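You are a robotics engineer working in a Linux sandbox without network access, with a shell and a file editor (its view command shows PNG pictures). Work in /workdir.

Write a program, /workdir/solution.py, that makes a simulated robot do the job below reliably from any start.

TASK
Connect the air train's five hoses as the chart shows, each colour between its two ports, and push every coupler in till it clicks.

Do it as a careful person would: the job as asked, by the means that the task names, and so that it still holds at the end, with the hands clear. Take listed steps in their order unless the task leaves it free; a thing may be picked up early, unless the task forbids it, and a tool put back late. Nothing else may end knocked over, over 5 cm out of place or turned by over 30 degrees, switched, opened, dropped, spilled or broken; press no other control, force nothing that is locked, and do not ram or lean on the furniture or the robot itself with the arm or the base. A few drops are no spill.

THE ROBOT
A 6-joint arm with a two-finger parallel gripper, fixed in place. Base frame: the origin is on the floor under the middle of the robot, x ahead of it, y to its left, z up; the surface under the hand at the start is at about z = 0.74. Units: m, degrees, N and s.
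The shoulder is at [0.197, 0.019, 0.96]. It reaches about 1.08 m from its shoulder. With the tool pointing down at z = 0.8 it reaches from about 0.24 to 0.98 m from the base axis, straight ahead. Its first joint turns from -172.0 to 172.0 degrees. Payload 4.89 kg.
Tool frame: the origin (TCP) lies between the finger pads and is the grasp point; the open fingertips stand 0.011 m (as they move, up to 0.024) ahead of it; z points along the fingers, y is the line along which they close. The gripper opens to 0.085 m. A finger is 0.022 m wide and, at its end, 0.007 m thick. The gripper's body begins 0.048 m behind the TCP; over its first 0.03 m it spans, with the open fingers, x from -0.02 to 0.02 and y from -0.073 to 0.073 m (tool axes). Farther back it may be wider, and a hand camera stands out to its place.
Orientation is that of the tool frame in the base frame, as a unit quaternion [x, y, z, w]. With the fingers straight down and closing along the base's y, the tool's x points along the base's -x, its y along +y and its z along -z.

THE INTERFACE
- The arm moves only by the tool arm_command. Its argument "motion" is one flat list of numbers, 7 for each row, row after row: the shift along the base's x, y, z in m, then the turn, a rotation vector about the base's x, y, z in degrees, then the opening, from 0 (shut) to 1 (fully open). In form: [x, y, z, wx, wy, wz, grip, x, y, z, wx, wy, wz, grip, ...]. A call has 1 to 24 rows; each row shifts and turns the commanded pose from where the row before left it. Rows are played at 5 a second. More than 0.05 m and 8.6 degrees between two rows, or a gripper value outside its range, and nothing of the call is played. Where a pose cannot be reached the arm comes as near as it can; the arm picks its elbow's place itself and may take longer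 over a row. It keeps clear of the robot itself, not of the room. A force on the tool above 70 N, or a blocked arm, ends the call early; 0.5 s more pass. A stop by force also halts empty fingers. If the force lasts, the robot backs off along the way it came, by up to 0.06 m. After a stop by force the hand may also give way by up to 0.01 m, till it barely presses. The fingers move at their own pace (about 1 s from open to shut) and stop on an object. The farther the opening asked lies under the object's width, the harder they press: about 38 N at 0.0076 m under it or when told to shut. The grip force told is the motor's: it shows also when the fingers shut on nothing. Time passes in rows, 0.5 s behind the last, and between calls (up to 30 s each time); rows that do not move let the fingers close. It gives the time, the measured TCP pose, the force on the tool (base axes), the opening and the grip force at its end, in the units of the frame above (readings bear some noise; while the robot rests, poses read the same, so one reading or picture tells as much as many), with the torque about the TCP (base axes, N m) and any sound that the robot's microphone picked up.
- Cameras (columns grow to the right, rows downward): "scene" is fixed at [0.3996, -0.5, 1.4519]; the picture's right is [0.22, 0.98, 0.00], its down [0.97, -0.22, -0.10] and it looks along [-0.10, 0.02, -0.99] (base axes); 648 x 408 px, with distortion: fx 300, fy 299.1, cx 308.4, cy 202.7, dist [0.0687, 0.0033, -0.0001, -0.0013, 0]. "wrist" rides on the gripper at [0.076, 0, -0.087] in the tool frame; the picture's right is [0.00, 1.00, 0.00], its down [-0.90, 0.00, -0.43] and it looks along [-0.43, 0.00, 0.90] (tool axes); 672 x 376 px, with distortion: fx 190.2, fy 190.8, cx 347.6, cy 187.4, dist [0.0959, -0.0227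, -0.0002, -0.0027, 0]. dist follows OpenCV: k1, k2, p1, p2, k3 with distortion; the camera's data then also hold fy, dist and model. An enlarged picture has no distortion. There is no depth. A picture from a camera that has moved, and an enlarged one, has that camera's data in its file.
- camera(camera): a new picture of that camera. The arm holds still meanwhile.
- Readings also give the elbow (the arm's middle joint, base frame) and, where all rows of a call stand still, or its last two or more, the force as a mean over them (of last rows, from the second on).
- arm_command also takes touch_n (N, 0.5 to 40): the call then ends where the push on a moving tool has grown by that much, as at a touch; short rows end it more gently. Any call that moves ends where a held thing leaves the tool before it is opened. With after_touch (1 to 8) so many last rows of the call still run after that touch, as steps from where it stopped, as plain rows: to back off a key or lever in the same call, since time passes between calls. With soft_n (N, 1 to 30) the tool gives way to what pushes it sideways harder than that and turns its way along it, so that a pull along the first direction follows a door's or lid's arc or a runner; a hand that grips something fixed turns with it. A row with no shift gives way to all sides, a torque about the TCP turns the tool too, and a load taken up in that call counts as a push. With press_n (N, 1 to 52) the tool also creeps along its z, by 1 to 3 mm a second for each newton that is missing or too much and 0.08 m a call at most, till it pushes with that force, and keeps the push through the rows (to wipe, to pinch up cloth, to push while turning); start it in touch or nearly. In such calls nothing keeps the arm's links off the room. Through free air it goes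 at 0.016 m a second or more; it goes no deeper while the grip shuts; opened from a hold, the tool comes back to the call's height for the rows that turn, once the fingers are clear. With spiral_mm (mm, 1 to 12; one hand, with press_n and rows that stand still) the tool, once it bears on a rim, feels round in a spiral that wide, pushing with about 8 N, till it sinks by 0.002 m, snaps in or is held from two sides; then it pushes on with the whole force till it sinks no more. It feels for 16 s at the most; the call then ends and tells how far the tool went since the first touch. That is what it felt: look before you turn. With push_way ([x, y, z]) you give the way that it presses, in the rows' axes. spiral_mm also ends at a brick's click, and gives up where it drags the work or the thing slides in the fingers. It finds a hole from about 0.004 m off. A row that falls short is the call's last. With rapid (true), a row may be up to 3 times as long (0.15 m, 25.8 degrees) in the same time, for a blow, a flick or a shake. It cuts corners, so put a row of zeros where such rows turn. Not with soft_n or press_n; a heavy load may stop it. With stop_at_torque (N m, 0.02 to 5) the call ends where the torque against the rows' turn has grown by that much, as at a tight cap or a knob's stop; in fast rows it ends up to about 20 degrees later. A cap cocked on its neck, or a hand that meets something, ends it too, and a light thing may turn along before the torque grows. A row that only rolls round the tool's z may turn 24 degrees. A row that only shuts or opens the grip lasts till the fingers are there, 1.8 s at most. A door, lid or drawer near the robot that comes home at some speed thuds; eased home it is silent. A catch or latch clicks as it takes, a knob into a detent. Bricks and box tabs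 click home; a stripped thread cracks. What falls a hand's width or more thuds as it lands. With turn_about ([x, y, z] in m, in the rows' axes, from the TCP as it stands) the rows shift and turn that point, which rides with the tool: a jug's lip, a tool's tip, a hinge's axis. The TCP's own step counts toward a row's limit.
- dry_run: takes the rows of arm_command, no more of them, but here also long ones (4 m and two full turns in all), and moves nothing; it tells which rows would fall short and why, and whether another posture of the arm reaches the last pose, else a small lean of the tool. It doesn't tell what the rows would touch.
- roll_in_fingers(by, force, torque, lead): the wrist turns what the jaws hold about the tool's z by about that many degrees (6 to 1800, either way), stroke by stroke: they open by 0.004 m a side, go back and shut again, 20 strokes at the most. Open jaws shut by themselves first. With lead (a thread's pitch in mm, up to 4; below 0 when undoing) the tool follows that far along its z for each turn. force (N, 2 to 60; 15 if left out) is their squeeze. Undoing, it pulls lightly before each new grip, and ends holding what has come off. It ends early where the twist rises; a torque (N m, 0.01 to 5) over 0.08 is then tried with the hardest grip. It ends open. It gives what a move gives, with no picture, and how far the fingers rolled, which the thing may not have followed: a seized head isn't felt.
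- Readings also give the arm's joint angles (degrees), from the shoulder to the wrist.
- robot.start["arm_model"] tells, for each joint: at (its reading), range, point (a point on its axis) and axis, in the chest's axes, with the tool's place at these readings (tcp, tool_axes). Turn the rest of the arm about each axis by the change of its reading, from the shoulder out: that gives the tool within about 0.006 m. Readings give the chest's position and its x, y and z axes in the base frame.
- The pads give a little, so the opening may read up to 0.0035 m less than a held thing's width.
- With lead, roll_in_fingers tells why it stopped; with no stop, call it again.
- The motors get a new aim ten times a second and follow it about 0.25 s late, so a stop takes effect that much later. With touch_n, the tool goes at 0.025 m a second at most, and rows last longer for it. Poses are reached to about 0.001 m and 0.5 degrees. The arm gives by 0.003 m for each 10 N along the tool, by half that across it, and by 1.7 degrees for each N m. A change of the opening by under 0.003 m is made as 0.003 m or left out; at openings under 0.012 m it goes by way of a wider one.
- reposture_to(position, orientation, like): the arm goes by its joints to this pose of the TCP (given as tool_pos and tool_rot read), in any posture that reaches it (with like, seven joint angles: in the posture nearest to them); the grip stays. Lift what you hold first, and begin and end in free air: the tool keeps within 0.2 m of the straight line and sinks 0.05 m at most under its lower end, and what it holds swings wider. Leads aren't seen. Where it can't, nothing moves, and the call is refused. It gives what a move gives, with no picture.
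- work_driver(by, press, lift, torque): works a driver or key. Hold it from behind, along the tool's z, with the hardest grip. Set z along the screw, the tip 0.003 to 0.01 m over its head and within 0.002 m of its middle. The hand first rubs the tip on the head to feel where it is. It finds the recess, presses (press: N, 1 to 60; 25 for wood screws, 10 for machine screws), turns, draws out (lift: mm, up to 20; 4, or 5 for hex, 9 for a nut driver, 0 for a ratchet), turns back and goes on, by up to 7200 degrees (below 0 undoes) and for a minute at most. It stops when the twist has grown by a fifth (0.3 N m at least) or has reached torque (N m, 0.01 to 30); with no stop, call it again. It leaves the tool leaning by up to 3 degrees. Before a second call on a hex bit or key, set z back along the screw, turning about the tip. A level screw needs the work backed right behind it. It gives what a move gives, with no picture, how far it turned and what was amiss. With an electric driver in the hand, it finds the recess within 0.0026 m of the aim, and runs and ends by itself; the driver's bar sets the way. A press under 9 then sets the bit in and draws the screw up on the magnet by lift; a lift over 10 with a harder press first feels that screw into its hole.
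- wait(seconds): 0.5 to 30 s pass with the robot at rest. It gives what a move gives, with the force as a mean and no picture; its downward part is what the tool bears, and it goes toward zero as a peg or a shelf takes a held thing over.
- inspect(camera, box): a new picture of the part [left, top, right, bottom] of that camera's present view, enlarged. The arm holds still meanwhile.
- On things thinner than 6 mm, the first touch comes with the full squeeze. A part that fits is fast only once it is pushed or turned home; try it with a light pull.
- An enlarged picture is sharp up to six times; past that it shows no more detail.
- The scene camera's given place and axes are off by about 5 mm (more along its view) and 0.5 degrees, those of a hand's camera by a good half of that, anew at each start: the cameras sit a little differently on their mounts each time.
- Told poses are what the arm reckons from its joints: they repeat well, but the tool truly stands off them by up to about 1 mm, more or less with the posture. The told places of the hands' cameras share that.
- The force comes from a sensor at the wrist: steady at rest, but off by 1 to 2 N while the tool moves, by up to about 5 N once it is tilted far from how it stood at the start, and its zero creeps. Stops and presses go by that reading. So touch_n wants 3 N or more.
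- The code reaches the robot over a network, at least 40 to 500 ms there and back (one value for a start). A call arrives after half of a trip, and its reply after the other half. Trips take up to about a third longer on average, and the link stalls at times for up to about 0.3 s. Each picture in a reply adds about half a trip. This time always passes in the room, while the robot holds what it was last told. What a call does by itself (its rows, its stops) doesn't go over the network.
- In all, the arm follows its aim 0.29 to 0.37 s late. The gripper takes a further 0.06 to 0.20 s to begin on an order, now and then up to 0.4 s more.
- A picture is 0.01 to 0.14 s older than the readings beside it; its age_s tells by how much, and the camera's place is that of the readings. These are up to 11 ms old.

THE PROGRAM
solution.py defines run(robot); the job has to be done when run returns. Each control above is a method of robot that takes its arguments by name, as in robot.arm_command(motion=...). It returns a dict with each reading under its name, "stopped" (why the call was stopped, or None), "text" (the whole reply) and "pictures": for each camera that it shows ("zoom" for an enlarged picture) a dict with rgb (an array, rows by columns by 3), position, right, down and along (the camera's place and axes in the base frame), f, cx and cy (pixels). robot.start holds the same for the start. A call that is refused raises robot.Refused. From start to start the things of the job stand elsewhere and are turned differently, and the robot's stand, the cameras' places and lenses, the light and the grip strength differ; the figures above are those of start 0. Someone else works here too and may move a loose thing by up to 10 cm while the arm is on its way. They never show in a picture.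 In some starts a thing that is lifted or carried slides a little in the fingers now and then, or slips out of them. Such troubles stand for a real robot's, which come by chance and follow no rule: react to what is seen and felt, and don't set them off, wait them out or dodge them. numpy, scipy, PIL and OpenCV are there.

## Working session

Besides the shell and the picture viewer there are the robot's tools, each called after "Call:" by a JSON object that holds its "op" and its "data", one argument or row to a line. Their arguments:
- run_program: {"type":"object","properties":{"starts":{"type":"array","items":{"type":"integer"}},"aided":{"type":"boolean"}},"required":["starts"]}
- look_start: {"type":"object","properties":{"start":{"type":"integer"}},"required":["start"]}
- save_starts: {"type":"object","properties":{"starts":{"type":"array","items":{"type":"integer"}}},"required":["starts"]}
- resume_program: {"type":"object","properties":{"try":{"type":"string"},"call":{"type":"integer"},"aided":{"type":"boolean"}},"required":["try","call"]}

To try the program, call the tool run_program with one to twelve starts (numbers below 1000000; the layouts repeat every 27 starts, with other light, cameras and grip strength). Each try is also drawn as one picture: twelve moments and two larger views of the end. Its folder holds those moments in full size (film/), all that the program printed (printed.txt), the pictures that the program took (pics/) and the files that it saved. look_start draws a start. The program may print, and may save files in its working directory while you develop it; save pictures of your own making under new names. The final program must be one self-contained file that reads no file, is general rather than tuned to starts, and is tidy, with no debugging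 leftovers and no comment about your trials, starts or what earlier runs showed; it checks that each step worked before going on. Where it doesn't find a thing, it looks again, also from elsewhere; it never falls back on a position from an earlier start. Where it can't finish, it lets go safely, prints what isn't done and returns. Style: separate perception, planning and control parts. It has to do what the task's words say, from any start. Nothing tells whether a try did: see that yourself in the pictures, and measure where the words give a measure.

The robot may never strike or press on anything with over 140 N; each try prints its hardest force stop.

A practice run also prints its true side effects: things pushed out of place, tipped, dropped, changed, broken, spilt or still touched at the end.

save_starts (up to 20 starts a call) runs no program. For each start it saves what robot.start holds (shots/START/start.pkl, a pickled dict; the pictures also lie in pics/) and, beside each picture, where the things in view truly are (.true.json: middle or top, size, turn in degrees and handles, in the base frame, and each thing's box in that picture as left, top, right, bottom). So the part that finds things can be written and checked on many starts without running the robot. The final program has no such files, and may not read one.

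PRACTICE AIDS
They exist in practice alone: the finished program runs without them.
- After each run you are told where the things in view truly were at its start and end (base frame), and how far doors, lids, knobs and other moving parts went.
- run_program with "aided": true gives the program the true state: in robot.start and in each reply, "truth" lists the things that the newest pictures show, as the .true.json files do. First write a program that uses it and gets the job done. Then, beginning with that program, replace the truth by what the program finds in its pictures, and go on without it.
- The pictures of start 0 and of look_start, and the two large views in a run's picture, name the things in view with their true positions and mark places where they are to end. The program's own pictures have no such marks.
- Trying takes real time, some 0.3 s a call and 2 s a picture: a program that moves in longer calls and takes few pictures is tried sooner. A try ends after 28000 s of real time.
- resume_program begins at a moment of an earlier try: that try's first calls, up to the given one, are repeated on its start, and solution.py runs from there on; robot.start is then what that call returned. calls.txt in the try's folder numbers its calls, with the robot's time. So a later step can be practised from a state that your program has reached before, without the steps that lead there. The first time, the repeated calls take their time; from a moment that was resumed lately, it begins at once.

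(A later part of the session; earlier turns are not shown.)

```bash
cd /workdir && cat src/20_map.py src/25_fit.py
```

```text
class BenchMap:
    """The paints lying on a part of the bench, seen straight from above in the train's axes."""
    LEVEL = BENCH_Z + 0.006

    def __init__(self, views, train, ahead, left, cell=0.001):
        self.train, self.cell, self.eye = train, cell, views[0].origin
        self.corner = np.array([ahead[0], left[0]])
        rows, columns = np.meshgrid(np.arange(*ahead, cell), np.arange(*left, cell), indexing="ij")
        local = np.stack([rows, columns, np.full_like(rows, self.LEVEL)], axis=-1)
        points = train.place(0, 0, 0) + local @ train.axes.T
        self.seen = np.zeros(rows.shape, bool)
        self.paint = {colour: np.zeros(rows.shape, np.float32) for colour in CHART}
        for view in views:
            fresh = view.shows(points) & ~self.seen & (rows < 0.008)
            for colour, layer in self.paint.items():
                layer[fresh] = view.sample(view.colours[colour], points)[fresh]
            self.seen |= fresh
        self.taken = np.clip(sum(self.paint.values()), 0.0, 1.0)

    def cells(self, points):
        return ((points[..., :2] - self.train.middle) @ self.train.axes[:2, :2] - self.corner) / self.cell

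    def read(self, layer, points):
        """The layer's values at these points (x, y, ...) of the room."""
        return ndimage.map_coordinates(layer, np.moveaxis(self.cells(points), -1, 0), order=1, output=np.float32)

    def cast(self, points, z):
        """Where things at these points (x, y, ...) and this height show on the map."""
        return self.eye[:2] + (points[..., :2] - self.eye[:2]) * (self.eye[2] - self.LEVEL) / (self.eye[2] - z)

    def point(self, row, column):
        return self.train.place(*(self.corner + self.cell * np.array([row, column])), BENCH_Z + SLEEVE[2])


def patch(along, across, step=0.002):
    """Points (along, across) that fill a rectangle."""
    spans = [np.linspace(low, high, max(2, round((high - low) / step) + 1)) for low, high in (along, across)]
    return np.stack(np.meshgrid(*spans), axis=-1).reshape(-1, 2)


def both_sides(points):
    return np.vstack([points, points * [1, -1]])


def laid_out(points, centres, headings):
    """Points (along, across) put at each of the centres and headings."""
    angle = np.radians(headings)[..., None]
    along, across = points.T
    return np.asarray(centres)[..., None, :2] + np.stack(
        [along * np.cos(angle) - across * np.sin(angle), along * np.sin(angle) + across * np.cos(angle)], axis=-1)


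def coupler_scores(bench, colour, centres, headings):
    """How well couplers of this colour at these places fit the map (about 1 at best)."""
    own, brass = bench.paint[colour], bench.paint["yellow"]
    others = np.clip(bench.taken - own - (brass if colour != "yellow" else 0), 0.0, 1.0)

    def share(layer, points):
        return bench.read(layer, laid_out(points, centres, headings)).mean(axis=-1)

    def shown(layer, points):
        return share(layer, points) + 0.6 * share(others, points)

    sleeve = patch((-0.010, 0.010), (-0.006, 0.006), 0.003)
    nose = patch((0.018, 0.025), (-0.002, 0.002))
    tail = patch((-0.0185, -0.0165), (-0.002, 0.002))
    hose = patch((-0.034, -0.026), (-0.001, 0.001))
    beside = both_sides(np.vstack([patch((0.019, 0.027), (0.0075, 0.0085)), patch((-0.028, -0.020), (0.008, 0.009)),
                                   patch((-0.008, 0.008), (0.0115, 0.0125), 0.004)]))
    beyond = patch((0.033, 0.037), (-0.002, 0.002))
    score = (0.45 * shown(own, sleeve) + 0.3 * shown(brass, nose) + 0.1 * shown(brass, tail)
             + 0.15 * shown(own, hose) - 0.25 * share(own, beside)
             - (0.3 if colour == "yellow" else 0.05) * share(own, beyond))
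    if colour != "yellow":
        score -= 0.2 * share(brass, hose) + 0.2 * share(brass, beyond) * share(brass, beside)
    return score * (share(own, sleeve) > 0.4) * (share(brass, nose) + share(brass, tail) > 0.3)


def find_couplers(bench, colour, least):
    """The couplers of one colour that lie on the map, the surest first."""
    width = ndimage.uniform_filter(bench.paint[colour], round(0.013 / bench.cell))
    near_brass = ndimage.maximum_filter(bench.paint["yellow"], round(0.04 / bench.cell)) > 0.5
    stride = round(0.002 / bench.cell)
    cells = np.argwhere(((width > 0.5) & near_brass)[::stride, ::stride]) * stride
    if not len(cells):
        return []
    centres = np.array([bench.point(*cell) for cell in cells])
    headings = np.arange(0.0, 360.0, 7.5)
    scores = coupler_scores(bench, colour, centres[:, None], headings[None])
    found = []
    while scores.max() > least:
        index, turn = np.unravel_index(scores.argmax(), scores.shape)
        best = Coupler(colour, centres[index], headings[turn], score=float(scores.max()))
        found.append(best)
        along, across = ((centres - best.centre) @ np.column_stack([best.axis, np.cross(UP, best.axis)])).T
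        scores[(np.abs(along) < 0.026) & (np.abs(across) < 0.012)] = 0.0
    return found


TRAIL_STEP = 0.005


def trace_hose(bench, coupler, length):
    """Follow a hose on the map from its coupler's tail, also where other things cross it."""
    own = ndimage.gaussian_filter(bench.paint[coupler.colour], 0.0015 / bench.cell)
    guide = own + 0.5 * np.clip(bench.taken - bench.paint[coupler.colour], 0.0, 1.0)
    feeler = patch((0.003, 0.018), (-0.001, 0.001), 0.003)
    turns = np.arange(-32.0, 33.0, 4.0)
    trail, heading, hidden = [coupler.at(TAIL[0])], coupler.heading + 180.0, 0
    while len(trail) * TRAIL_STEP < length and hidden < 8:
        support = bench.read(guide, laid_out(feeler, trail[-1], heading + turns)).mean(axis=-1)
        if support.max() < 0.3:
            break
        heading += turns[np.argmax(support - 0.003 * np.abs(turns))]
        trail.append(trail[-1] + TRAIL_STEP * direction(heading))
        hidden = 0 if bench.read(own, trail[-1][None])[0] > 0.4 else hidden + 1
    return np.array(trail[:len(trail) - hidden])


def follow_from_port(bench, colour, port):
    """The loose end of a hose that sits in this port, from where its trail on the map ends:
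    the coupler as it would lie there, and the trail back from it."""
    sleeve = bench.train.port(port) - SLEEVE[1] * bench.train.axes[:, 0]
    plugged = Coupler(colour, np.append(bench.cast(sleeve, PORT_Z), BENCH_Z + SLEEVE[2]), bench.train.heading)
    trail = trace_hose(bench, plugged, HOSE_LENGTH)[::-1]
    if len(trail) < 10:
        return None, trail
    heading = heading_of(trail[0] - trail[5])
    rest = HOSE_LENGTH - TRAIL_STEP * len(trail) - TAIL[0]
    return Coupler(colour, trail[0] + rest * direction(heading), heading), trail


def snapped(bench, colour, trail):
    """A trail from another map, set on the hose as this map shows it."""
    own = ndimage.gaussian_filter(bench.paint[colour], 0.002 / bench.cell)
    across = unit(np.cross(UP, np.gradient(trail, axis=0)))
    asides = np.arange(-0.016, 0.0161, 0.0005)
    support = bench.read(own, trail[:, None] + asides[:, None] * across[:, None])
    best = np.argmax(ndimage.gaussian_filter1d(support, 1.0, axis=0) - 8.0 * np.abs(asides), axis=1)
    return trail + asides[best, None] * across


def find_obstacles(bench, coupler, trail):
    """Where the map shows something other than this coupler and this stretch of its hose.
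    The shadows that line things don't count."""
    def band(line, radius):
        mask = np.zeros(bench.seen.shape, np.uint8)
        cells = np.round(bench.cells(np.array(line))[:, ::-1]).astype(np.int32)
        return cv2.polylines(mask, [cells], False, 1, round(2 * (radius + 0.0025) / bench.cell)) > 0

    tail, sleeve, nose = [band([coupler.at(start + 0.002), coupler.at(end - 0.002)], radius)
                          for start, end, radius in (TAIL, SLEEVE, NOSE)]
    own = tail | sleeve | nose | band(trail, HOSE_RADIUS)
    lining = ndimage.distance_transform_edt(bench.taken - bench.paint["black"] < 0.5) * bench.cell < 0.003
    excused = dict.fromkeys(CHART, False) | {"yellow": tail | nose, "black": own | lining}
    excused[coupler.colour] = excused[coupler.colour] | own
    things = np.any([(layer > 0.55) > excused[colour] for colour, layer in bench.paint.items()], axis=0) | ~bench.seen
    return ndimage.binary_opening(things, np.ones((4, 4))).astype(np.uint8)


def silhouette_depths(origin, rays, coupler, parts):
    """How far inside the outline of each part (a cylinder on the coupler's axis) each ray passes."""
    offset = origin - coupler.centre
    cosine = rays @ coupler.axis
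    sine = np.sqrt(np.maximum(1.0 - cosine ** 2, 1e-4))
    aside = np.abs(np.cross(rays, coupler.axis) @ offset) / sine
    along = offset @ coupler.axis + cosine * (cosine * (offset @ coupler.axis) - rays @ offset) / sine ** 2
    depths = []
    for start, end, radius in parts:
        chord = np.sqrt(np.maximum(radius ** 2 - aside ** 2, 0.0)) * np.abs(cosine)
        depths.append(np.minimum(radius - aside, chord + sine * np.minimum(along - start, end - along)))
    return depths


class CouplerModel:
    """Compares the pixels round a coupler with what a coupler in a given pose would show."""
    STUB = (-0.034, TAIL[0], HOSE_RADIUS)

    def __init__(self, view, near, margin, with_nose=True):
        self.colour = near.colour
        self.origin = view.origin
        self.parts = [self.STUB, TAIL, SLEEVE] + [NOSE] * with_nose
        distance = (near.centre - view.origin) @ view.axes[:, 2]
        stride = max(1, round(0.0005 * view.focal / distance))
        self.pixel_mm = 1000 * stride * distance / view.focal
        pixels = np.stack(np.meshgrid(*[np.arange(0, size, stride) for size in view.size]), axis=-1).reshape(-1, 2)
        rays = view.rays(pixels.astype(float))
        inside = np.max(silhouette_depths(self.origin, rays, near, self.parts[1:]), axis=0) > -margin
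        if not with_nose:
            mouth = [(NOSE[0], NOSE[1], 0.014)]
            beside = silhouette_depths(self.origin, rays, near, mouth)[0] < 0
            inside &= beside | (near.colour != "yellow")
        self.rays, (columns, rows) = rays[inside], pixels[inside].T
        paints = {colour: layer[rows, columns] for colour, layer in view.colours.items()}
        self.brass = cv2.morphologyEx(view.colours["yellow"], cv2.MORPH_CLOSE, np.ones((5, 5)))[rows, columns]
        self.own = paints[near.colour]
        self.brass_counts = 1.0 if with_nose else beside[inside]
        self.open = 1.0 - np.clip(sum(paints[colour] for colour in ("red", "green", "blue")
                                      if colour != near.colour), 0.0, 1.0) * 0.7

    def drawn(self, coupler, blur, swell):
        """How much paint and how much brass each pixel would show."""
        depths = silhouette_depths(self.origin, self.rays, coupler, self.parts)
        eye = (self.origin - coupler.centre) @ coupler.axis
        paint, brass, free = 0.0, 0.0, 1.0
        for part, depth in sorted(zip(self.parts, depths), key=lambda pair: abs(eye - np.mean(pair[0][:2]))):
            cover = free * expit((depth + swell) / blur)
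            free = free - cover
            paint, brass = (paint, brass + cover) if part in (TAIL, NOSE) else (paint + cover, brass)
        return paint, brass

    def errors(self, coupler, blur, swell=0.0):
        paint, brass = self.drawn(coupler, blur, swell)
        if self.colour == "yellow":
            errors = [paint + brass - self.brass]
        elif self.colour == "black":
            errors = [(brass - self.brass) * self.brass_counts, 0.5 * paint * (1.0 - self.own)]
        else:
            errors = [(brass - self.brass) * self.brass_counts, paint - self.own]
        return (np.array(errors) * self.open).ravel() * self.pixel_mm

    def agreement(self, coupler):
        """The share of the coupler that shows as it should."""
        paint, brass = self.drawn(coupler, 0.0003, 0.0)
        paint_seen = np.sum(paint * self.own) / max(np.sum(paint), 1.0)
        brass_seen = np.sum(brass * self.brass) / max(np.sum(brass), 1.0)
        return float(min(paint_seen + 0.15, brass_seen)) * (np.sum(paint) * self.pixel_mm ** 2 > 150)


def nudged(coupler, change):
    """The coupler shifted (along, to the left, up) and turned (heading, pitch)."""
    along, left, up, heading, pitch = change[:5]
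    shift = along * direction(coupler.heading) + left * direction(coupler.heading + 90.0) + up * UP
    return replace(coupler, centre=coupler.centre + shift,
                   heading=coupler.heading + heading, pitch=coupler.pitch + pitch)


def fit_coupler(view, guess, spread, starts=((0, 0, 0, 0, 0),), with_nose=True):
    """Refine a coupler's pose in a close view. `spread` tells how far each of the five
    figures of nudged() may be off, `starts` where to begin. Its score is its agreement."""
    spread, starts = np.append(spread, 0.0003), np.array(starts, float)
    model = CouplerModel(view, guess, 0.005 + np.abs(starts[:, :3]).max(), with_nose)
    if len(model.rays) < 100:
        return replace(guess, score=0.0)
    costs = [np.sum(model.errors(nudged(guess, start), 0.001) ** 2) + np.sum((start / spread[:5]) ** 2)
             for start in starts]
    scaled = np.append(starts[np.argmin(costs)], 0.0) / spread
    for blur, margin in ((0.0008, 0.004), (0.0003, 0.002)):
        model = CouplerModel(view, nudged(guess, scaled * spread), margin, with_nose)

        def misfit(step):
            change = (scaled + step) * spread
            return np.append(model.errors(nudged(guess, change), blur, change[5]), scaled + step)

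        scaled = scaled + least_squares(misfit, np.zeros(6), max_nfev=25).x
    fitted = nudged(guess, scaled * spread)
    return replace(fitted, score=model.agreement(fitted))


def fit_lying(view, guess):
    return fit_coupler(view, guess, (0.005, 0.003, 0.0005, 6.0, 1.0))


def fit_held(view, guess):
    starts = [(along, 0, up, 0, pitch) for along in np.arange(-0.009, 0.0091, 0.003)
              for up in (-0.004, 0.0, 0.004) for pitch in (-20, -10, 0, 10, 20)]
    return fit_coupler(view, guess, (0.004, 0.0015, 0.0012, 0.7, 4.0), starts)


def port_state(view, train, name, colour):
    """'empty', 'home', 'partly in' or 'unclear'."""
    if find_bore(view, train, name, 0.004) is not None:
        return "empty"
    home = Coupler(colour, train.port(name) - SLEEVE[1] * train.axes[:, 0], train.heading)
    fitted = fit_coupler(view, home, (0.006, 0.001, 0.0003, 2.0, 1.0),
                         [(-out, 0, 0, 0, 0) for out in np.arange(0, 0.013, 0.002)], with_nose=False)
    out = (home.centre - fitted.centre) @ train.axes[:, 0]
    print("   port", name, round(out * 1e3, 1), round(fitted.score, 2))  # DEV
    if fitted.score < 0.5:
        return "unclear"
    return "home" if out < 0.0022 else "partly in"
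```

```bash
cd /workdir && cat src/30_plan.py src/40_arm.py
```

```text
# ----------------------------------------------------------------------------
# 3. Planning
# ----------------------------------------------------------------------------

GRASP_TILT = 13.0
GRASP_SETBACK = 0.002
GRASP_GAP = 0.022
HOSE_GAP = 0.015
TIP_CLEARANCE = 0.0006

HAND_OUTLINE = np.array(
    [(x * side, y * flank, z) for side in (-1, 1) for flank in (-1, 1) for x, y, z in (
        (0.011, 0.019, 0.0235), (0.011, 0.025, 0.0), (0.014, 0.036, -0.022), (0.02, 0.052, -0.042),
        (0.02, 0.066, -0.058), (0.02, 0.066, -0.078))]
    + [(*(radius * direction(turn)[:2]), z) for turn in range(0, 360, 30)
       for radius, z in ((0.04, -0.09), (0.045, -0.16), (0.06, -0.22), (0.06, -0.3))]
    + [CAMERA_IN_TOOL + 0.022 * np.array([x, y, z]) for x in (-1, 1) for y in (-1, 1) for z in (-1, 1)])


def room_to_train(pose, train, plugged=()):
    """How far the hand could go towards the train before it touches a unit or a plugged coupler."""
    ahead, left, z = train.local(pose.position + HAND_OUTLINE @ pose.axes.T).T
    front = np.where(np.abs(z - PORT_Z) < 0.016, 0.0, PORT_LENGTH)
    for name in plugged:
        front[(np.abs(z - PORT_Z) < 0.014) & (np.abs(left - PORTS[name]) < 0.025)] = TAIL[0] - SLEEVE[1]
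    front[(np.abs(left) > TRAIN_HALF_LENGTH + 0.03) | (z > BENCH_Z + 0.34)] = 0.1
    return float(np.min(front - ahead))


def kept_off(pose, train, room, plugged=()):
    """The pose, drawn back as far as needed to leave this much room to the train."""
    return pose.shifted(-max(room - room_to_train(pose, train, plugged), 0.0) * train.axes[:, 0])


def route(start, goal, train, lowest=0.0):
    """Poses from start to goal that rise over `lowest` first and keep off the train."""
    high_start = start.at_height(max(start.position[2], lowest))
    high_goal = goal.at_height(max(goal.position[2], lowest))
    way = [high_start] + high_start.way_to(high_goal, 0.035, 7.0)
    short = [max(0.02 - room_to_train(pose, train), 0.0) for pose in way]
    short = ndimage.maximum_filter1d(short, 3)
    return [pose.shifted(-by * train.axes[:, 0]) for pose, by in zip(way, short)] + [goal]


def pinch_pose(point, heading, tilt):
    """The hand with its fingertips just over the bench and its pads on both sides of the point."""
    turn = wrapped(heading - arm_heading(point))
    pose = Pose(point, heading + np.clip(turn, -170.0, 170.0) - turn, tilt)
    lowest = FINGER_REACH * np.cos(np.radians(tilt)) + FINGER_HALF_WIDTH * abs(np.sin(np.radians(tilt)))
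    rise = BENCH_Z + TIP_CLEARANCE + lowest - point[2]
    return pose.shifted(pose.axes[:, 2] * rise / pose.axes[2, 2])


def carried_along(pose, coupler, spot):
    """Where a hand on the coupler's hose has to go to bring the coupler to the spot."""
    swing = spot.heading - coupler.heading
    offset = Rotation.from_euler("z", swing, degrees=True).apply(pose.position - coupler.centre)
    return pinch_pose(np.append((spot.centre + offset)[:2], BENCH_Z + HOSE_RADIUS), pose.heading + swing, 0.0)


def footprint(gap):
    """The place that the fingertips take and enclose."""
    half = gap / 2 + FINGER_THICKNESS + 0.001
    return patch((-0.013, 0.013), (-half, half), 0.001)


class Surroundings:
    """A loose end on a map, with its hose's trail and what else is there."""

    def __init__(self, bench, coupler, plugged, trail=None):
        self.bench, self.coupler, self.plugged = bench, coupler, plugged
        self.trail = trace_hose(bench, coupler, LEG - 0.03) if trail is None else trail
        self.obstacles = find_obstacles(bench, coupler, self.trail)

    def covered(self, points):
        """Which of these places have something on them, or may have a hose arching over them."""
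        return np.max([self.bench.read(self.obstacles, self.bench.cast(points, BENCH_Z + height))
                       for height in (0.004, 0.016, 0.028, 0.04)], axis=0) > 0.5

    def reachable(self, pose):
        train = self.bench.train
        return room_to_train(pose, train, self.plugged) > 0.004 and train.local(pose.position)[0] > -BENCH_DEPTH - 0.005

    def landing(self, point, heading, radius, gap, tilt):
        """The hand's pose astride a round thing, set off to the side where that keeps the fingers clear, or None."""
        play = gap / 2 - radius - 0.0015
        asides = np.array([0.0, -0.5, 0.5, -1.0, 1.0]) * play
        middles = point + asides[:, None] * direction(heading + 90.0)
        areas = self.covered(laid_out(footprint(gap), middles, np.array(heading))).sum(axis=-1)
        best = np.argmin(areas + 2000 * np.abs(asides))
        pose = pinch_pose(middles[best], heading, tilt)
        return pose if areas[best] < 14 and self.reachable(pose) else None

    def hose_point(self, index):
        """A point of the trail and its heading towards the coupler."""
        around = self.trail[max(index - 2, 0):index + 3]
        return np.append(self.trail[index][:2], BENCH_Z + HOSE_RADIUS), heading_of(around[0] - around[-1])

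    def hose_landings(self, tilt, turns=(0.0,)):
        """(index on the trail, pose) for each clear place astride the hose, from the coupler on."""
        for index in range(3, len(self.trail) - 2):
            point, heading = self.hose_point(index)
            own = self.bench.read(self.bench.paint[self.coupler.colour], self.trail[index - 2:index + 3])
            for turn in turns if own.min() > 0.5 else ():
                pose = self.landing(point, heading + turn, HOSE_RADIUS, HOSE_GAP, tilt)
                if pose is not None:
                    yield index, pose
                    break

    def direct_grasp(self):
        return self.landing(self.coupler.at(-GRASP_SETBACK), self.coupler.heading, SLEEVE[2], GRASP_GAP, GRASP_TILT)

    def sliding_grasps(self):
        """Ways that come down astride the hose and run along it to the sleeve."""
        grasp = pinch_pose(self.coupler.at(-GRASP_SETBACK), self.coupler.heading, GRASP_TILT)
        behind = grasp.shifted(-0.032 * self.coupler.axis)
        for index, pose in self.hose_landings(GRASP_TILT):
            way = [pose] + [pinch_pose(*self.hose_point(i), GRASP_TILT) for i in range(index - 4, 5, -4)] + [behind, grasp]
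            if index > 18:
                return
            if all(self.reachable(step) and abs(step.wrist_turn - grasp.wrist_turn) < 50.0 for step in way):
                yield way

    def clear_spot(self, anchored, away=0.0):
        """Where the coupler would lie clear and stay: its leg swung about the hose's bend, by `away` or more."""
        bench, coupler = self.bench, self.coupler
        free = ndimage.distance_transform_edt(1 - self.obstacles) * bench.cell
        other_leg = self.obstacles * (bench.paint[coupler.colour] > 0.5)
        bend = self.trail[-1] if np.linalg.norm(self.trail[-1] - coupler.centre) > 0.15 else coupler.at(-LEG)
        leg = (coupler.centre - bend) * [1, 1, 0]
        options = []
        for swing in np.arange(-60.0, 61.0, 3.0):
            for stretch in np.arange(-0.03, 0.031, 0.015) * (1 if anchored else 2):
                swung = (np.linalg.norm(leg) + stretch) * direction(heading_of(leg) + swing)
                spot = replace(coupler, heading=coupler.heading + swing, centre=coupler.centre - leg + swung)
                if np.linalg.norm(spot.centre - coupler.centre) < away:
                    continue
                body = np.linspace(spot.at(-0.02), spot.at(0.02), 5)
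                clearance = min(bench.read(free, bench.cast(body, BENCH_Z + height)).min() for height in (0.004, 0.03))
                room = room_to_train(pinch_pose(spot.centre, spot.heading, GRASP_TILT), bench.train, PORTS)
                inside = bench.train.local(spot.centre)[0] + BENCH_DEPTH
                crossing = bench.read(other_leg, np.linspace(coupler.at(-0.05), spot.at(-0.05), 80)).max()
                options.append((min(clearance, 0.036) + min(room, 0.035) + 2 * min(inside, 0.05) - 0.02 * crossing
                                - 0.0003 * abs(swing) - (0.3 if anchored else 0.1) * abs(stretch), spot))
        return max(options, key=lambda option: option[0])[1]


def first_end(train, couplers, ports):
    """The (coupler, port) to begin a hose with. Its bend should move little and its U should open,
    so that the other end stays where it lies."""
    def effort(pair):
        (coupler, other), port, side = pair
        bend = train.port(port) - (LEG + SLEEVE[1]) * train.axes[:, 0]
        opening = side * wrapped(heading_of(other.centre - bend) - train.heading)
        return np.linalg.norm(bend - coupler.at(-LEG)) + 0.01 * max(15.0 - opening, 0.0)

    left = np.cross(UP, couplers[0].axis + couplers[-1].axis)
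    couplers = sorted(couplers, key=lambda coupler: coupler.centre @ left)
    right_port, left_port = sorted(ports, key=PORTS.get)
    ends, port, _ = min([((couplers[0], couplers[-1]), right_port, 1), ((couplers[-1], couplers[0]), left_port, -1)],
                        key=effort)
    return ends[0], port


def choose_end(train, loose, plugged, failures):
    """The next (coupler, port). A begun hose comes first, then those near the train,
    over which the others would come to lie."""
    options = []
    for colour, couplers in loose.items():
        ports = [port for port in CHART[colour] if port not in plugged]
        depth = -np.mean([train.local(coupler.at(-0.05))[0] for coupler in couplers])
        cost = depth - 1.0 * (len(ports) == 1) + 0.3 * (len(couplers) < len(ports)) + 0.3 * (failures[colour] // 3)
        options.append((cost, first_end(train, couplers, ports) if len(ports) == 2 else (couplers[0], ports[0])))
    return min(options, key=lambda option: option[0])[1]


@dataclass
class Hold:
    """How a coupler sits in the hand: its sleeve's middle and its axis in the tool frame."""
    colour: str
    centre: np.ndarray
    axis: np.ndarray

    @staticmethod
    def of(coupler, pose):
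        return Hold(coupler.colour, (coupler.centre - pose.position) @ pose.axes, coupler.axis @ pose.axes)

    def coupler(self, pose):
        axis = pose.axes @ self.axis
        return Coupler(self.colour, pose.position + pose.axes @ self.centre,
                       heading_of(axis), float(np.degrees(np.arcsin(axis[2]))))

    @property
    def level_tilt(self):
        """The hand's tilt at which the coupler lies level."""
        return float(np.degrees(np.arctan2(self.axis[2], -self.axis[0])))

    def pose_for(self, point, along, heading):
        """The pose that brings the coupler's point `along` its axis to `point`, as level as may be."""
        pose = Pose(point, heading, float(np.clip(self.level_tilt, 7.0, 24.0)))
        return pose.shifted(-pose.axes @ (self.centre + along * self.axis))

    @property
    def fit_to_push(self):
        """Deep enough between the pads, with the sleeve's front free and not too far from level."""
        front = self.centre + SLEEVE[1] * self.axis
        return (3.0 < self.level_tilt < 28.0 and -0.023 < front[0] < -0.0105
                and self.centre[2] < FINGER_REACH - 0.0005)


# ----------------------------------------------------------------------------
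# 4. Control
# ----------------------------------------------------------------------------

class Trouble(Exception):
    """A step didn't work; the job looks again and goes on from what it sees."""


class Arm:
    """Moves the hand between poses, takes its pictures and keeps what was heard."""

    def __init__(self, robot):
        self.robot = robot
        self.reading = robot.start
        self.sounds = []
        self.mount = np.zeros(6)
        self.grip = min(robot.start["finger_gap"] / FULL_OPENING, 1.0)
        self.pose = self.measured()

    def measured(self):
        axes = Rotation.from_quat(self.reading["tool_rot"]).as_matrix()
        return Pose.of(np.array(self.reading["tool_pos"]), axes)

    @property
    def gap(self):
        return self.reading["finger_gap"]

    @property
    def holding(self):
        return self.grip == 0.0 and self.gap > 0.003

    @property
    def force(self):
        return np.array(self.reading.get("mean force", self.reading["contact_force"]))

    def _listen(self, reply):
        if reply.get("heard"):
            self.sounds.append(str(reply["heard"]))
        return reply

    def heard(self, sound, since=0):
        return any(sound in noise for noise in self.sounds[since:])

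    def _play(self, rows, **options):
        motion = [float(value) for row in rows for value in row]
        self.reading = self._listen(self.robot.arm_command(motion=motion, **options))
        if self.reading["stopped"]:
            self.pose = self.measured()
        return not self.reading["stopped"]

    def move(self, *goals, step=0.04, turn=8.0, settle=0, **options):
        """Go through the poses. False where the arm was stopped or ends off the last one."""
        for attempt in range(2):
            path = [self.pose]
            for goal in goals[-1:] if attempt else goals:
                path += path[-1].way_to(goal, step, turn)
            path += [path[-1]] * settle
            while len(path) > 1:
                part, path = path[:25], path[24:]
                rows = [[*(b.position - a.position),
                         *Rotation.from_matrix(b.axes @ a.axes.T).as_rotvec(degrees=True), self.grip]
                        for a, b in zip(part, part[1:])]
                self.pose = part[-1]
                if not self._play(rows, **options):
                    return False
            there = self.measured()
            off = np.linalg.norm(there.position - self.pose.position)
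            askew = np.degrees(Rotation.from_matrix(there.axes @ self.pose.axes.T).magnitude())
            if off < 0.0028 + 0.0004 * np.linalg.norm(self.force) and askew < 1.5:
                return True
            print("   off", round(off * 1e3, 1), round(askew, 1), self.force, self.reading["joint angles"])  # DEV
            self.pose = there
            if np.linalg.norm(self.force) > 8.0:
                break
        return False

    def set_gap(self, gap):
        self.grip = gap / FULL_OPENING
        self._play([[0.0] * 6 + [self.grip]])

    def press_in(self, way, force, search):
        """Feel for a bore within `search` and push into it."""
        self._play([[0.0] * 6 + [self.grip]], press_n=force, spiral_mm=search * 1000,
                   push_way=[float(value) for value in way])
        self.pose = self.measured()

    def look(self, zoom, u=0.517, v=0.5):
        """An enlarged view round the point (u, v), given as shares of the hand camera's picture."""
        height, width = self.robot.start["pictures"]["wrist"]["rgb"].shape[:2]
        half = 0.5 / zoom
        u, v = np.clip([u, v], half, 1 - half)
        box = [round(value) for value in
               (width * (u - half), height * (v - half), width * (u + half), height * (v + half))]
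        reply = self._listen(self.robot.inspect(camera="wrist", box=box))
        return View(reply["pictures"]["zoom"], self.mount)

    def look_at(self, point, zoom):
        """An enlarged view round a point in the room."""
        lens = self.robot.start["pictures"]["wrist"]
        start_axes = Rotation.from_quat(self.robot.start["tool_rot"]).as_matrix()
        in_tool = (point - self.pose.position) @ self.pose.axes - CAMERA_IN_TOOL
        right, down, depth = (start_axes @ in_tool) @ np.column_stack([lens["right"], lens["down"], lens["along"]])
        height, width = lens["rgb"].shape[:2]
        return self.look(zoom, (lens["cx"] + lens["f"] * right / depth) / width,
                         (lens["cy"] + lens["f"] * down / depth) / height)
```

```bash
cd /workdir && cat src/50_job.py
```

```text
# ----------------------------------------------------------------------------
# 5. The job's steps
# ----------------------------------------------------------------------------

CARRY_Z = BENCH_Z + 0.14
TRAVEL_Z = BENCH_Z + 0.11
PUSH_FORCES = (26.0, 28.0, 30.0)
MOST_ROUNDS = 26
COLOUR_OF = {port: colour for colour, ports in CHART.items() for port in ports}


class Job:
    def __init__(self, robot):
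        self.arm = Arm(robot)
        self.train = None
        self.bench = None
        self.plugged = set()
        self.failures = dict.fromkeys(CHART, 0)
        self.failed_pinches = []
        self.false_sightings = []
        self.sounds_checked = 0

    # Getting about and looking

    def go(self, goal, lowest=TRAVEL_Z, **options):
        if not self.arm.move(*route(self.arm.pose, goal, self.train, lowest), **options):
            raise Trouble("the arm didn't get where it should")

    def view_ports(self, left, turn=0.0, distance=0.09, height=0.175, tilt=30.0):
        """A view of the ports round `left`, from `turn` degrees off their axis."""
        middle = self.train.place(0.0, left, PORT_Z)
        heading = self.train.heading + turn
        pose = Pose(middle - distance * direction(heading), heading, tilt).at_height(BENCH_Z + height)
        self.arm.move(*route(self.arm.pose, pose, self.train, TRAVEL_Z), settle=2)
        return self.arm.look_at(middle, 2.0)

    def locate_train(self):
        """Look round for the row of ports, then measure it and the camera from near by."""
        facing = np.clip(heading_of(self.arm.pose.position), -55.0, 55.0)
        for azimuth in sorted(facing + np.arange(-90.0, 91.0, 30.0), key=lambda a: abs(a - facing) + 0.2 * abs(a)):
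            if abs(azimuth) > 100.0:
                continue
            self.arm.move(Pose(0.47 * direction(azimuth) + 1.09 * UP, azimuth, 20.0), settle=1)
            self.train = find_train(self.arm.look(1.0))
            if self.train is None:
                continue
            pictures = [self.view_ports(*place).picture for place in (
                (0.19, 0.0), (0.11, -42.0, 0.13), (-0.03, 0.0, 0.06, 0.12, 28.0), (-0.13, 42.0, 0.13), (-0.22, 0.0))]
            fitted = calibrate(pictures, self.train)
            if fitted:
                self.train, self.arm.mount = fitted
                print("train", self.train, self.arm.mount)  # DEV
                return
            self.arm.move(self.arm.pose.shifted(-0.1 * self.train.axes[:, 0]).at_height(1.09))
        raise Trouble("the air train wasn't found")

    def survey(self, left=0.0, ahead=-0.09):
        """Map the bench from above. Gives the loose couplers of each unfinished hose."""
        self.arm.move(*route(self.arm.pose, Pose(self.train.place(ahead, left, BENCH_Z + 0.36),
                                                 self.train.heading, -13.0), self.train, TRAVEL_Z), settle=1)
        views = [self.arm.look(1.8, u, 0.285) for u in (0.317, 0.717)]
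        self.bench = BenchMap(views, self.train, (-0.38, 0.01), (-0.58, 0.58))
        loose = {}
        for colour, ports in CHART.items():
            missing = len(set(ports) - self.plugged)
            found = [coupler for coupler in (self.lying_couplers(self.bench, colour) if missing else ())
                     if len(trace_hose(self.bench, coupler, 0.08)) > 10
                     and not any(coupler.is_near(other, 0.015) for other in self.false_sightings)]
            if found and missing == 1:
                end, _ = follow_from_port(self.bench, colour, self.anchor(colour))
                found.sort(key=lambda coupler: -coupler.score - 0.3 * (end is not None and coupler.is_near(end, 0.05)))
            if found:
                loose[colour] = found[:missing]
        return loose

    def lying_couplers(self, bench, colour):
        """The couplers on the map, without the plugged ones that are cast on it."""
        sleeves = [self.train.port(name) - SLEEVE[1] * self.train.axes[:, 0]
                   for name in CHART[colour] if name in self.plugged]
        casts = [Coupler(colour, bench.cast(sleeve, PORT_Z), self.train.heading) for sleeve in sleeves]
        return [coupler for coupler in find_couplers(bench, colour, 0.55)
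                if not any(coupler.is_near(cast, 0.015) for cast in casts)]

    def look_down(self, point, heading):
        """A close view and map of a point's surroundings, from as straight above it as the train allows."""
        self.arm.grip = GRASP_GAP / FULL_OPENING
        over = pinch_pose(point, heading, 0.0).at_height(BENCH_Z + 0.165)
        over = over.shifted(CAMERA_IN_TOOL[0] * direction(over.heading))
        self.go(kept_off(over, self.train, 0.015), settle=2)
        view = self.arm.look_at(point - 0.012 * direction(over.heading), 2.4)
        ahead, left, _ = self.train.local(point)
        return view, BenchMap([view], self.train, (ahead - 0.12, ahead + 0.12), (left - 0.12, left + 0.12))

    def examine(self, coupler):
        """The surroundings of a coupler as a close view shows them."""
        view, bench = self.look_down(coupler.at(-0.03), coupler.heading)
        near = [other for other in self.lying_couplers(bench, coupler.colour) if other.is_near(coupler, 0.025)]
        if not near:
            self.false_sightings.append(coupler)
            raise Trouble(f"no {coupler.colour} coupler lies where one seemed to")
        nearest = min(near, key=lambda other: np.linalg.norm(other.centre - coupler.centre))
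        return Surroundings(bench, fit_lying(view, nearest), self.plugged)

    # Taking hold and letting go

    def untried(self, pose):
        return all(np.linalg.norm(place[:2] - pose.position[:2]) > 0.012 for place in self.failed_pinches)

    def come_down(self, pose, gap):
        """Set the fingers, just open enough, down on the bench."""
        arm = self.arm
        self.failed_pinches.append(pose.position)
        arm.grip = gap / FULL_OPENING
        if not arm.move(*route(arm.pose, pose.shifted(0.05 * UP), self.train, TRAVEL_Z),
                        pose.shifted(0.016 * UP), settle=1):
            raise Trouble("the hand didn't get over its place")
        arm.move(pose, step=0.003, touch_n=5.0)
        if arm.measured().position[2] - pose.position[2] > 0.003:
            print("   short", arm.measured().position[2] - pose.position[2])  # DEV
            raise Trouble("the fingers came down on something")

    def close_on(self, width):
        self.arm.set_gap(0.0)
        if not -0.003 < self.arm.gap - width < 0.0015:
            print("   gap", self.arm.gap)  # DEV
            self.arm.set_gap(GRASP_GAP + 0.004)
            raise Trouble("the fingers closed on the wrong thing")
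        self.failed_pinches.pop()

    def back_out(self, coupler, distance=0.0):
        """Draw the held end back along the bench by `distance`, and on till it is out from under the ports."""
        shift = -distance * coupler.axis
        foremost = max(self.train.local(coupler.at(along) + shift)[0] for along in (TAIL[0], NOSE[1]))
        shift = shift - max(foremost + 0.045, 0.0) * self.train.axes[:, 0]
        if shift.any():
            goal = kept_off(self.arm.pose.shifted(shift + 0.003 * UP), self.train, 0.005)
            if not self.arm.move(goal, step=0.005, touch_n=8.0):
                raise Trouble(f"the {coupler.colour} hose is caught")

    def take(self, near):
        """Grip a coupler's sleeve, from above or by running along its hose. None where there is no room."""
        arm, coupler = self.arm, near.coupler
        grasp = near.direct_grasp() if coupler.score > 0.5 else None
        if grasp is not None and self.untried(grasp):
            print("   direct", round(coupler.score, 2))  # DEV
            self.come_down(grasp, GRASP_GAP)
            run_up = 0.0
        else:
            way = next((way for way in near.sliding_grasps() if self.untried(way[0])), None)
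            if way is None or coupler.score < 0.3:
                return None
            print("   sliding", round(coupler.score, 2), round(np.linalg.norm(way[0].position - way[-1].position), 3))  # DEV
            self.come_down(way[0], HOSE_GAP)
            for gap in (0.036, 0.025):
                arm.set_gap(gap)
            if not arm.move(*[pose.shifted(0.001 * UP) for pose in way[1:]], way[-1], step=0.005, touch_n=8.0):
                raise Trouble("the fingers met something on their way to the sleeve")
            run_up = 0.04
        self.close_on(2 * SLEEVE[2])
        pose = arm.measured()
        hold = Hold.of(replace(coupler, heading=pose.heading), pose)
        hold.centre[1] = 0.0
        self.back_out(coupler, run_up)
        return hold

    def take_hose(self, far, near=None):
        """Pinch a hose at the clear place nearest to its loose end. Gives that place's index on the trail."""
        def first_landing(surroundings):
            return next((landing for landing in surroundings.hose_landings(0.0, (0.0, 180.0))
                         if self.untried(landing[1])), None)

        landing = near and first_landing(near)
        if not landing:
            index, pose = first_landing(far) or (len(far.trail) // 2, None)
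            _, bench = self.look_down(*far.hose_point(index))
            trail = snapped(bench, far.coupler.colour, far.trail)
            landing = first_landing(Surroundings(bench, far.coupler, self.plugged, trail))
            if not landing:
                self.failed_pinches.append(far.trail[index])
                raise Trouble(f"there is no room to take the {far.coupler.colour} hose")
        print("   hose", landing[0], self.train.local(landing[1].position))  # DEV
        self.come_down(landing[1], HOSE_GAP)
        self.close_on(2 * HOSE_RADIUS)
        return landing[0]

    def anchor(self, colour):
        """The port in which one end of this hose sits, if there is one."""
        return next((name for name in CHART[colour] if name in self.plugged), None)

    def draw_clear(self, far, near=None):
        """Swing a hemmed-in coupler by its hose to a free place."""
        coupler = (near or far).coupler
        spot = far.clear_spot(self.anchor(coupler.colour) is not None, away=0.03)
        print("   draw to", self.train.local(spot.centre)[:2], round(wrapped(spot.heading - self.train.heading)))  # DEV
        self.take_hose(far, near)
        down = kept_off(carried_along(self.arm.pose, coupler, spot), self.train, 0.015)
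        self.back_out(coupler)
        overhang = max(-self.train.local(coupler.at(NOSE[1]))[0] - BENCH_DEPTH, 0.0)
        self.go(down.shifted(0.02 * UP), lowest=down.position[2] + 0.055 + overhang, step=0.02)
        self.let_go()

    def fetch_up(self, far, port):
        """Raise a hose whose loose leg hangs over the bench's edge, so that it springs back over the bench."""
        index = self.take_hose(far)
        start, tail = self.arm.pose, self.train.port(port) + (TAIL[0] - SLEEVE[1]) * self.train.axes[:, 0]
        reach = TRAIL_STEP * (len(far.trail) - index) - 0.03
        outward = unit((start.position - tail) * [1, 1, 0])
        rise = min(0.22, 0.85 * reach)
        top = replace(start, position=tail + np.sqrt(reach ** 2 - rise ** 2) * outward + (rise + 0.02) * UP)
        between = replace(start, position=tail + reach * unit(start.position + top.position - 2 * tail))
        self.arm.move(kept_off(between, self.train, 0.02), kept_off(top, self.train, 0.02), step=0.01, touch_n=6.0)
        self.go(kept_off(start.shifted(0.02 * UP - 0.06 * outward), self.train, 0.02), lowest=0.0, step=0.015)
        self.let_go()

    def let_go(self):
        """Open the fingers and rise. What they still hold in the air is set down first."""
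        arm = self.arm
        if arm.holding:
            over = kept_off(arm.pose.at_height(BENCH_Z + 0.05), self.train, 0.02, self.plugged)
            arm.move(over.at_height(arm.pose.position[2]),
                     over.at_height(min(BENCH_Z + 0.045, arm.pose.position[2])), step=0.02)
            arm.move(over.at_height(BENCH_Z + 0.028), step=0.004, touch_n=5.0)
        self.open_and_rise()

    def open_and_rise(self):
        self.arm.set_gap(0.026)
        self.arm.move(self.arm.pose.at_height(max(TRAVEL_Z, self.arm.pose.position[2])))

    # Plugging in

    def check_hold(self, hold):
        """Measure how the coupler sits in the hand now."""
        if self.arm.gap < 2 * SLEEVE[2] - 0.003:
            raise Trouble(f"the {hold.colour} coupler slipped out")
        view = self.arm.look(3.6, v=0.63)
        pose = self.arm.measured()
        fitted = fit_held(view, hold.coupler(pose))
        seen = Hold.of(fitted, pose)
        print("   held", (seen.centre * 1e3).round(1), round(seen.level_tilt, 1), "was", (hold.centre * 1e3).round(1), round(hold.level_tilt, 1), round(fitted.score, 2))  # DEV
        return seen if fitted.score > 0.45 else hold

    def push_home(self, force):
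        """Push the held coupler into the port before it. True where it snapped in."""
        mark = len(self.arm.sounds)
        self.arm.press_in(self.train.axes[:, 0], force, 0.005)
        print("   push", self.arm.sounds[mark:], (self.arm.reading.get("the tool went since the first touch", np.zeros(3)) @ self.train.axes * 1e3).round(1), self.arm.reading["stopped"][18:30] if self.arm.reading["stopped"] else None)  # DEV
        return self.arm.heard("snap", mark) and not self.arm.heard("pop", mark)

    def plug(self, hold, port):
        """Carry the held coupler to its port and push it in. True where it snapped in."""
        arm, ahead = self.arm, self.train.axes[:, 0]

        def before(distance):
            return hold.pose_for(self.train.port(port) - distance * ahead, NOSE[1], self.train.heading)

        self.go(before(0.028), lowest=CARRY_Z, step=0.025, settle=1)
        for force in PUSH_FORCES:
            hold = self.check_hold(hold)
            if not hold.fit_to_push or not arm.move(before(0.012), before(0.003), step=0.008):
                break
            if self.push_home(force):
                self.plugged.add(port)
                self.open_and_rise()
                return True
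            arm.move(arm.pose.shifted(-0.02 * ahead), step=0.005)
            arm.move(before(0.028), settle=1)
        return False

    def lay_down(self, hold, spot):
        down = hold.pose_for(spot.centre, 0.0, spot.heading)
        self.go(kept_off(down.shifted(0.02 * UP), self.train, 0.02), lowest=CARRY_Z, step=0.025)
        self.let_go()

    def reseat(self, port):
        """Grip a coupler that sits loosely in its port and push it home."""
        arm, ahead = self.arm, self.train.axes[:, 0]
        level = Coupler(COLOUR_OF[port], np.append(self.train.middle, BENCH_Z + SLEEVE[2]), self.train.heading)
        hold = Hold.of(level, pinch_pose(level.at(-0.006), self.train.heading, GRASP_TILT))
        pose = hold.pose_for(self.train.port(port), SLEEVE[1], self.train.heading)
        arm.grip = 0.028 / FULL_OPENING
        self.go(pose.shifted(0.03 * UP - 0.008 * ahead))
        if arm.move(pose, step=0.004, touch_n=5.0):
            arm.set_gap(0.0)
            self.push_home(PUSH_FORCES[0])
        self.open_and_rise()

    def check_ports(self, ports):
        """Look at these ports, and keep as plugged only those whose couplers are home."""
        self.sounds_checked = len(self.arm.sounds)
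        for port in sorted(ports, key=PORTS.get):
            for attempt in range(4):
                state = port_state(self.view_port(port, (0.0, 0.0, -25.0, 25.0)[attempt]),
                                   self.train, port, COLOUR_OF[port])
                if state == "partly in":
                    self.reseat(port)
                elif state != "unclear":
                    break
            if state in ("home", "partly in"):
                self.plugged.add(port)
            elif state == "empty":
                self.plugged.discard(port)

    def view_port(self, port, turn):
        mouth = self.train.port(port)
        heading = self.train.heading + turn
        self.go(Pose(mouth - 0.022 * direction(heading), heading, GRASP_TILT).at_height(TRAVEL_Z + 0.01), settle=1)
        return self.arm.look_at(mouth - 0.015 * self.train.axes[:, 0], 4.0)

    # The whole job

    def connect(self, coupler, port):
        """Bring one end into its port, or else to a place where it can be taken."""
        near = self.examine(coupler)
        far = Surroundings(self.bench, coupler, self.plugged)
        hold = self.take(near)
        if hold is None:
            self.draw_clear(far, near)
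        elif not self.plug(hold, port):
            self.lay_down(hold, far.clear_spot(self.anchor(coupler.colour) is not None))
            raise Trouble(f"the {coupler.colour} coupler didn't go into {port} and was laid down")

    def retrieve(self, port):
        """Follow the hose in this port to its end, which no view shows, and move that end into the open."""
        coupler, trail = follow_from_port(self.bench, COLOUR_OF[port], port)
        if coupler is None:
            self.check_ports([port])
            raise Trouble(f"the hose in {port} can't be followed")
        hanging = TRAIL_STEP * len(trail) < LEG + 0.1
        far = Surroundings(self.bench, coupler, self.plugged, trail if hanging else trail[:-round(LEG / TRAIL_STEP)])
        print("lost", port, len(trail), self.train.local(trail[0])[:2])  # DEV
        if hanging:
            self.fetch_up(far, port)
        else:
            self.draw_clear(far)
        self.false_sightings.clear()

    def next_step(self):
        begun = [port for port in self.plugged if not set(CHART[COLOUR_OF[port]]) <= self.plugged]
        wanted = {COLOUR_OF[port] for port in begun if self.failures[COLOUR_OF[port]] < 6}
        for left, ahead in ((0.0, -0.09), (0.16, -0.12), (-0.16, -0.12)):
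            loose = self.survey(left, ahead)
            if loose and wanted <= set(loose):
                break
        hidden = [port for port in begun if COLOUR_OF[port] not in loose and (COLOUR_OF[port] in wanted or not loose)]
        if not loose and not hidden:
            self.false_sightings.clear()
            self.check_ports(PORTS)
            return
        coupler, port = (None, hidden[0]) if hidden else choose_end(self.train, loose, self.plugged, self.failures)
        try:
            if hidden:
                self.retrieve(port)
            else:
                print("end", coupler.colour, port, self.train.local(coupler.centre)[:2].round(3), round(wrapped(coupler.heading - self.train.heading)), round(coupler.score, 2), "".join(c[0] * len(v) if c != "black" else "k" * len(v) for c, v in loose.items()))  # DEV
                self.connect(coupler, port)
        except Trouble as trouble:
            print(f"Trying again: {trouble}.")
            self.failures[COLOUR_OF[port]] += 1
            self.let_go()

    def work(self):
        self.locate_train()
        for _ in range(MOST_ROUNDS):
            if len(self.plugged) < len(PORTS):
                self.next_step()
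            if len(self.plugged) == len(PORTS) or self.arm.heard("pop", self.sounds_checked):
                self.check_ports(self.plugged)
            if len(self.plugged) == len(PORTS):
                return

    def withdraw(self):
        self.let_go()
        if self.train is not None:
            rest = Pose(self.train.place(-0.2, 0.0, BENCH_Z + 0.28), self.train.heading)
            self.arm.move(*route(self.arm.pose, rest, self.train, TRAVEL_Z))


def run(robot):
    job = Job(robot)
    try:
        job.work()
    except (Trouble, robot.Refused) as trouble:
        print(f"Stopped: {trouble}.")
    job.withdraw()
    undone = [f"{COLOUR_OF[port]} to {port}" for port in PORTS if port not in job.plugged]
    print("Not done: " + ", ".join(undone) + "." if undone else "All five hoses are connected and clicked home.")
```

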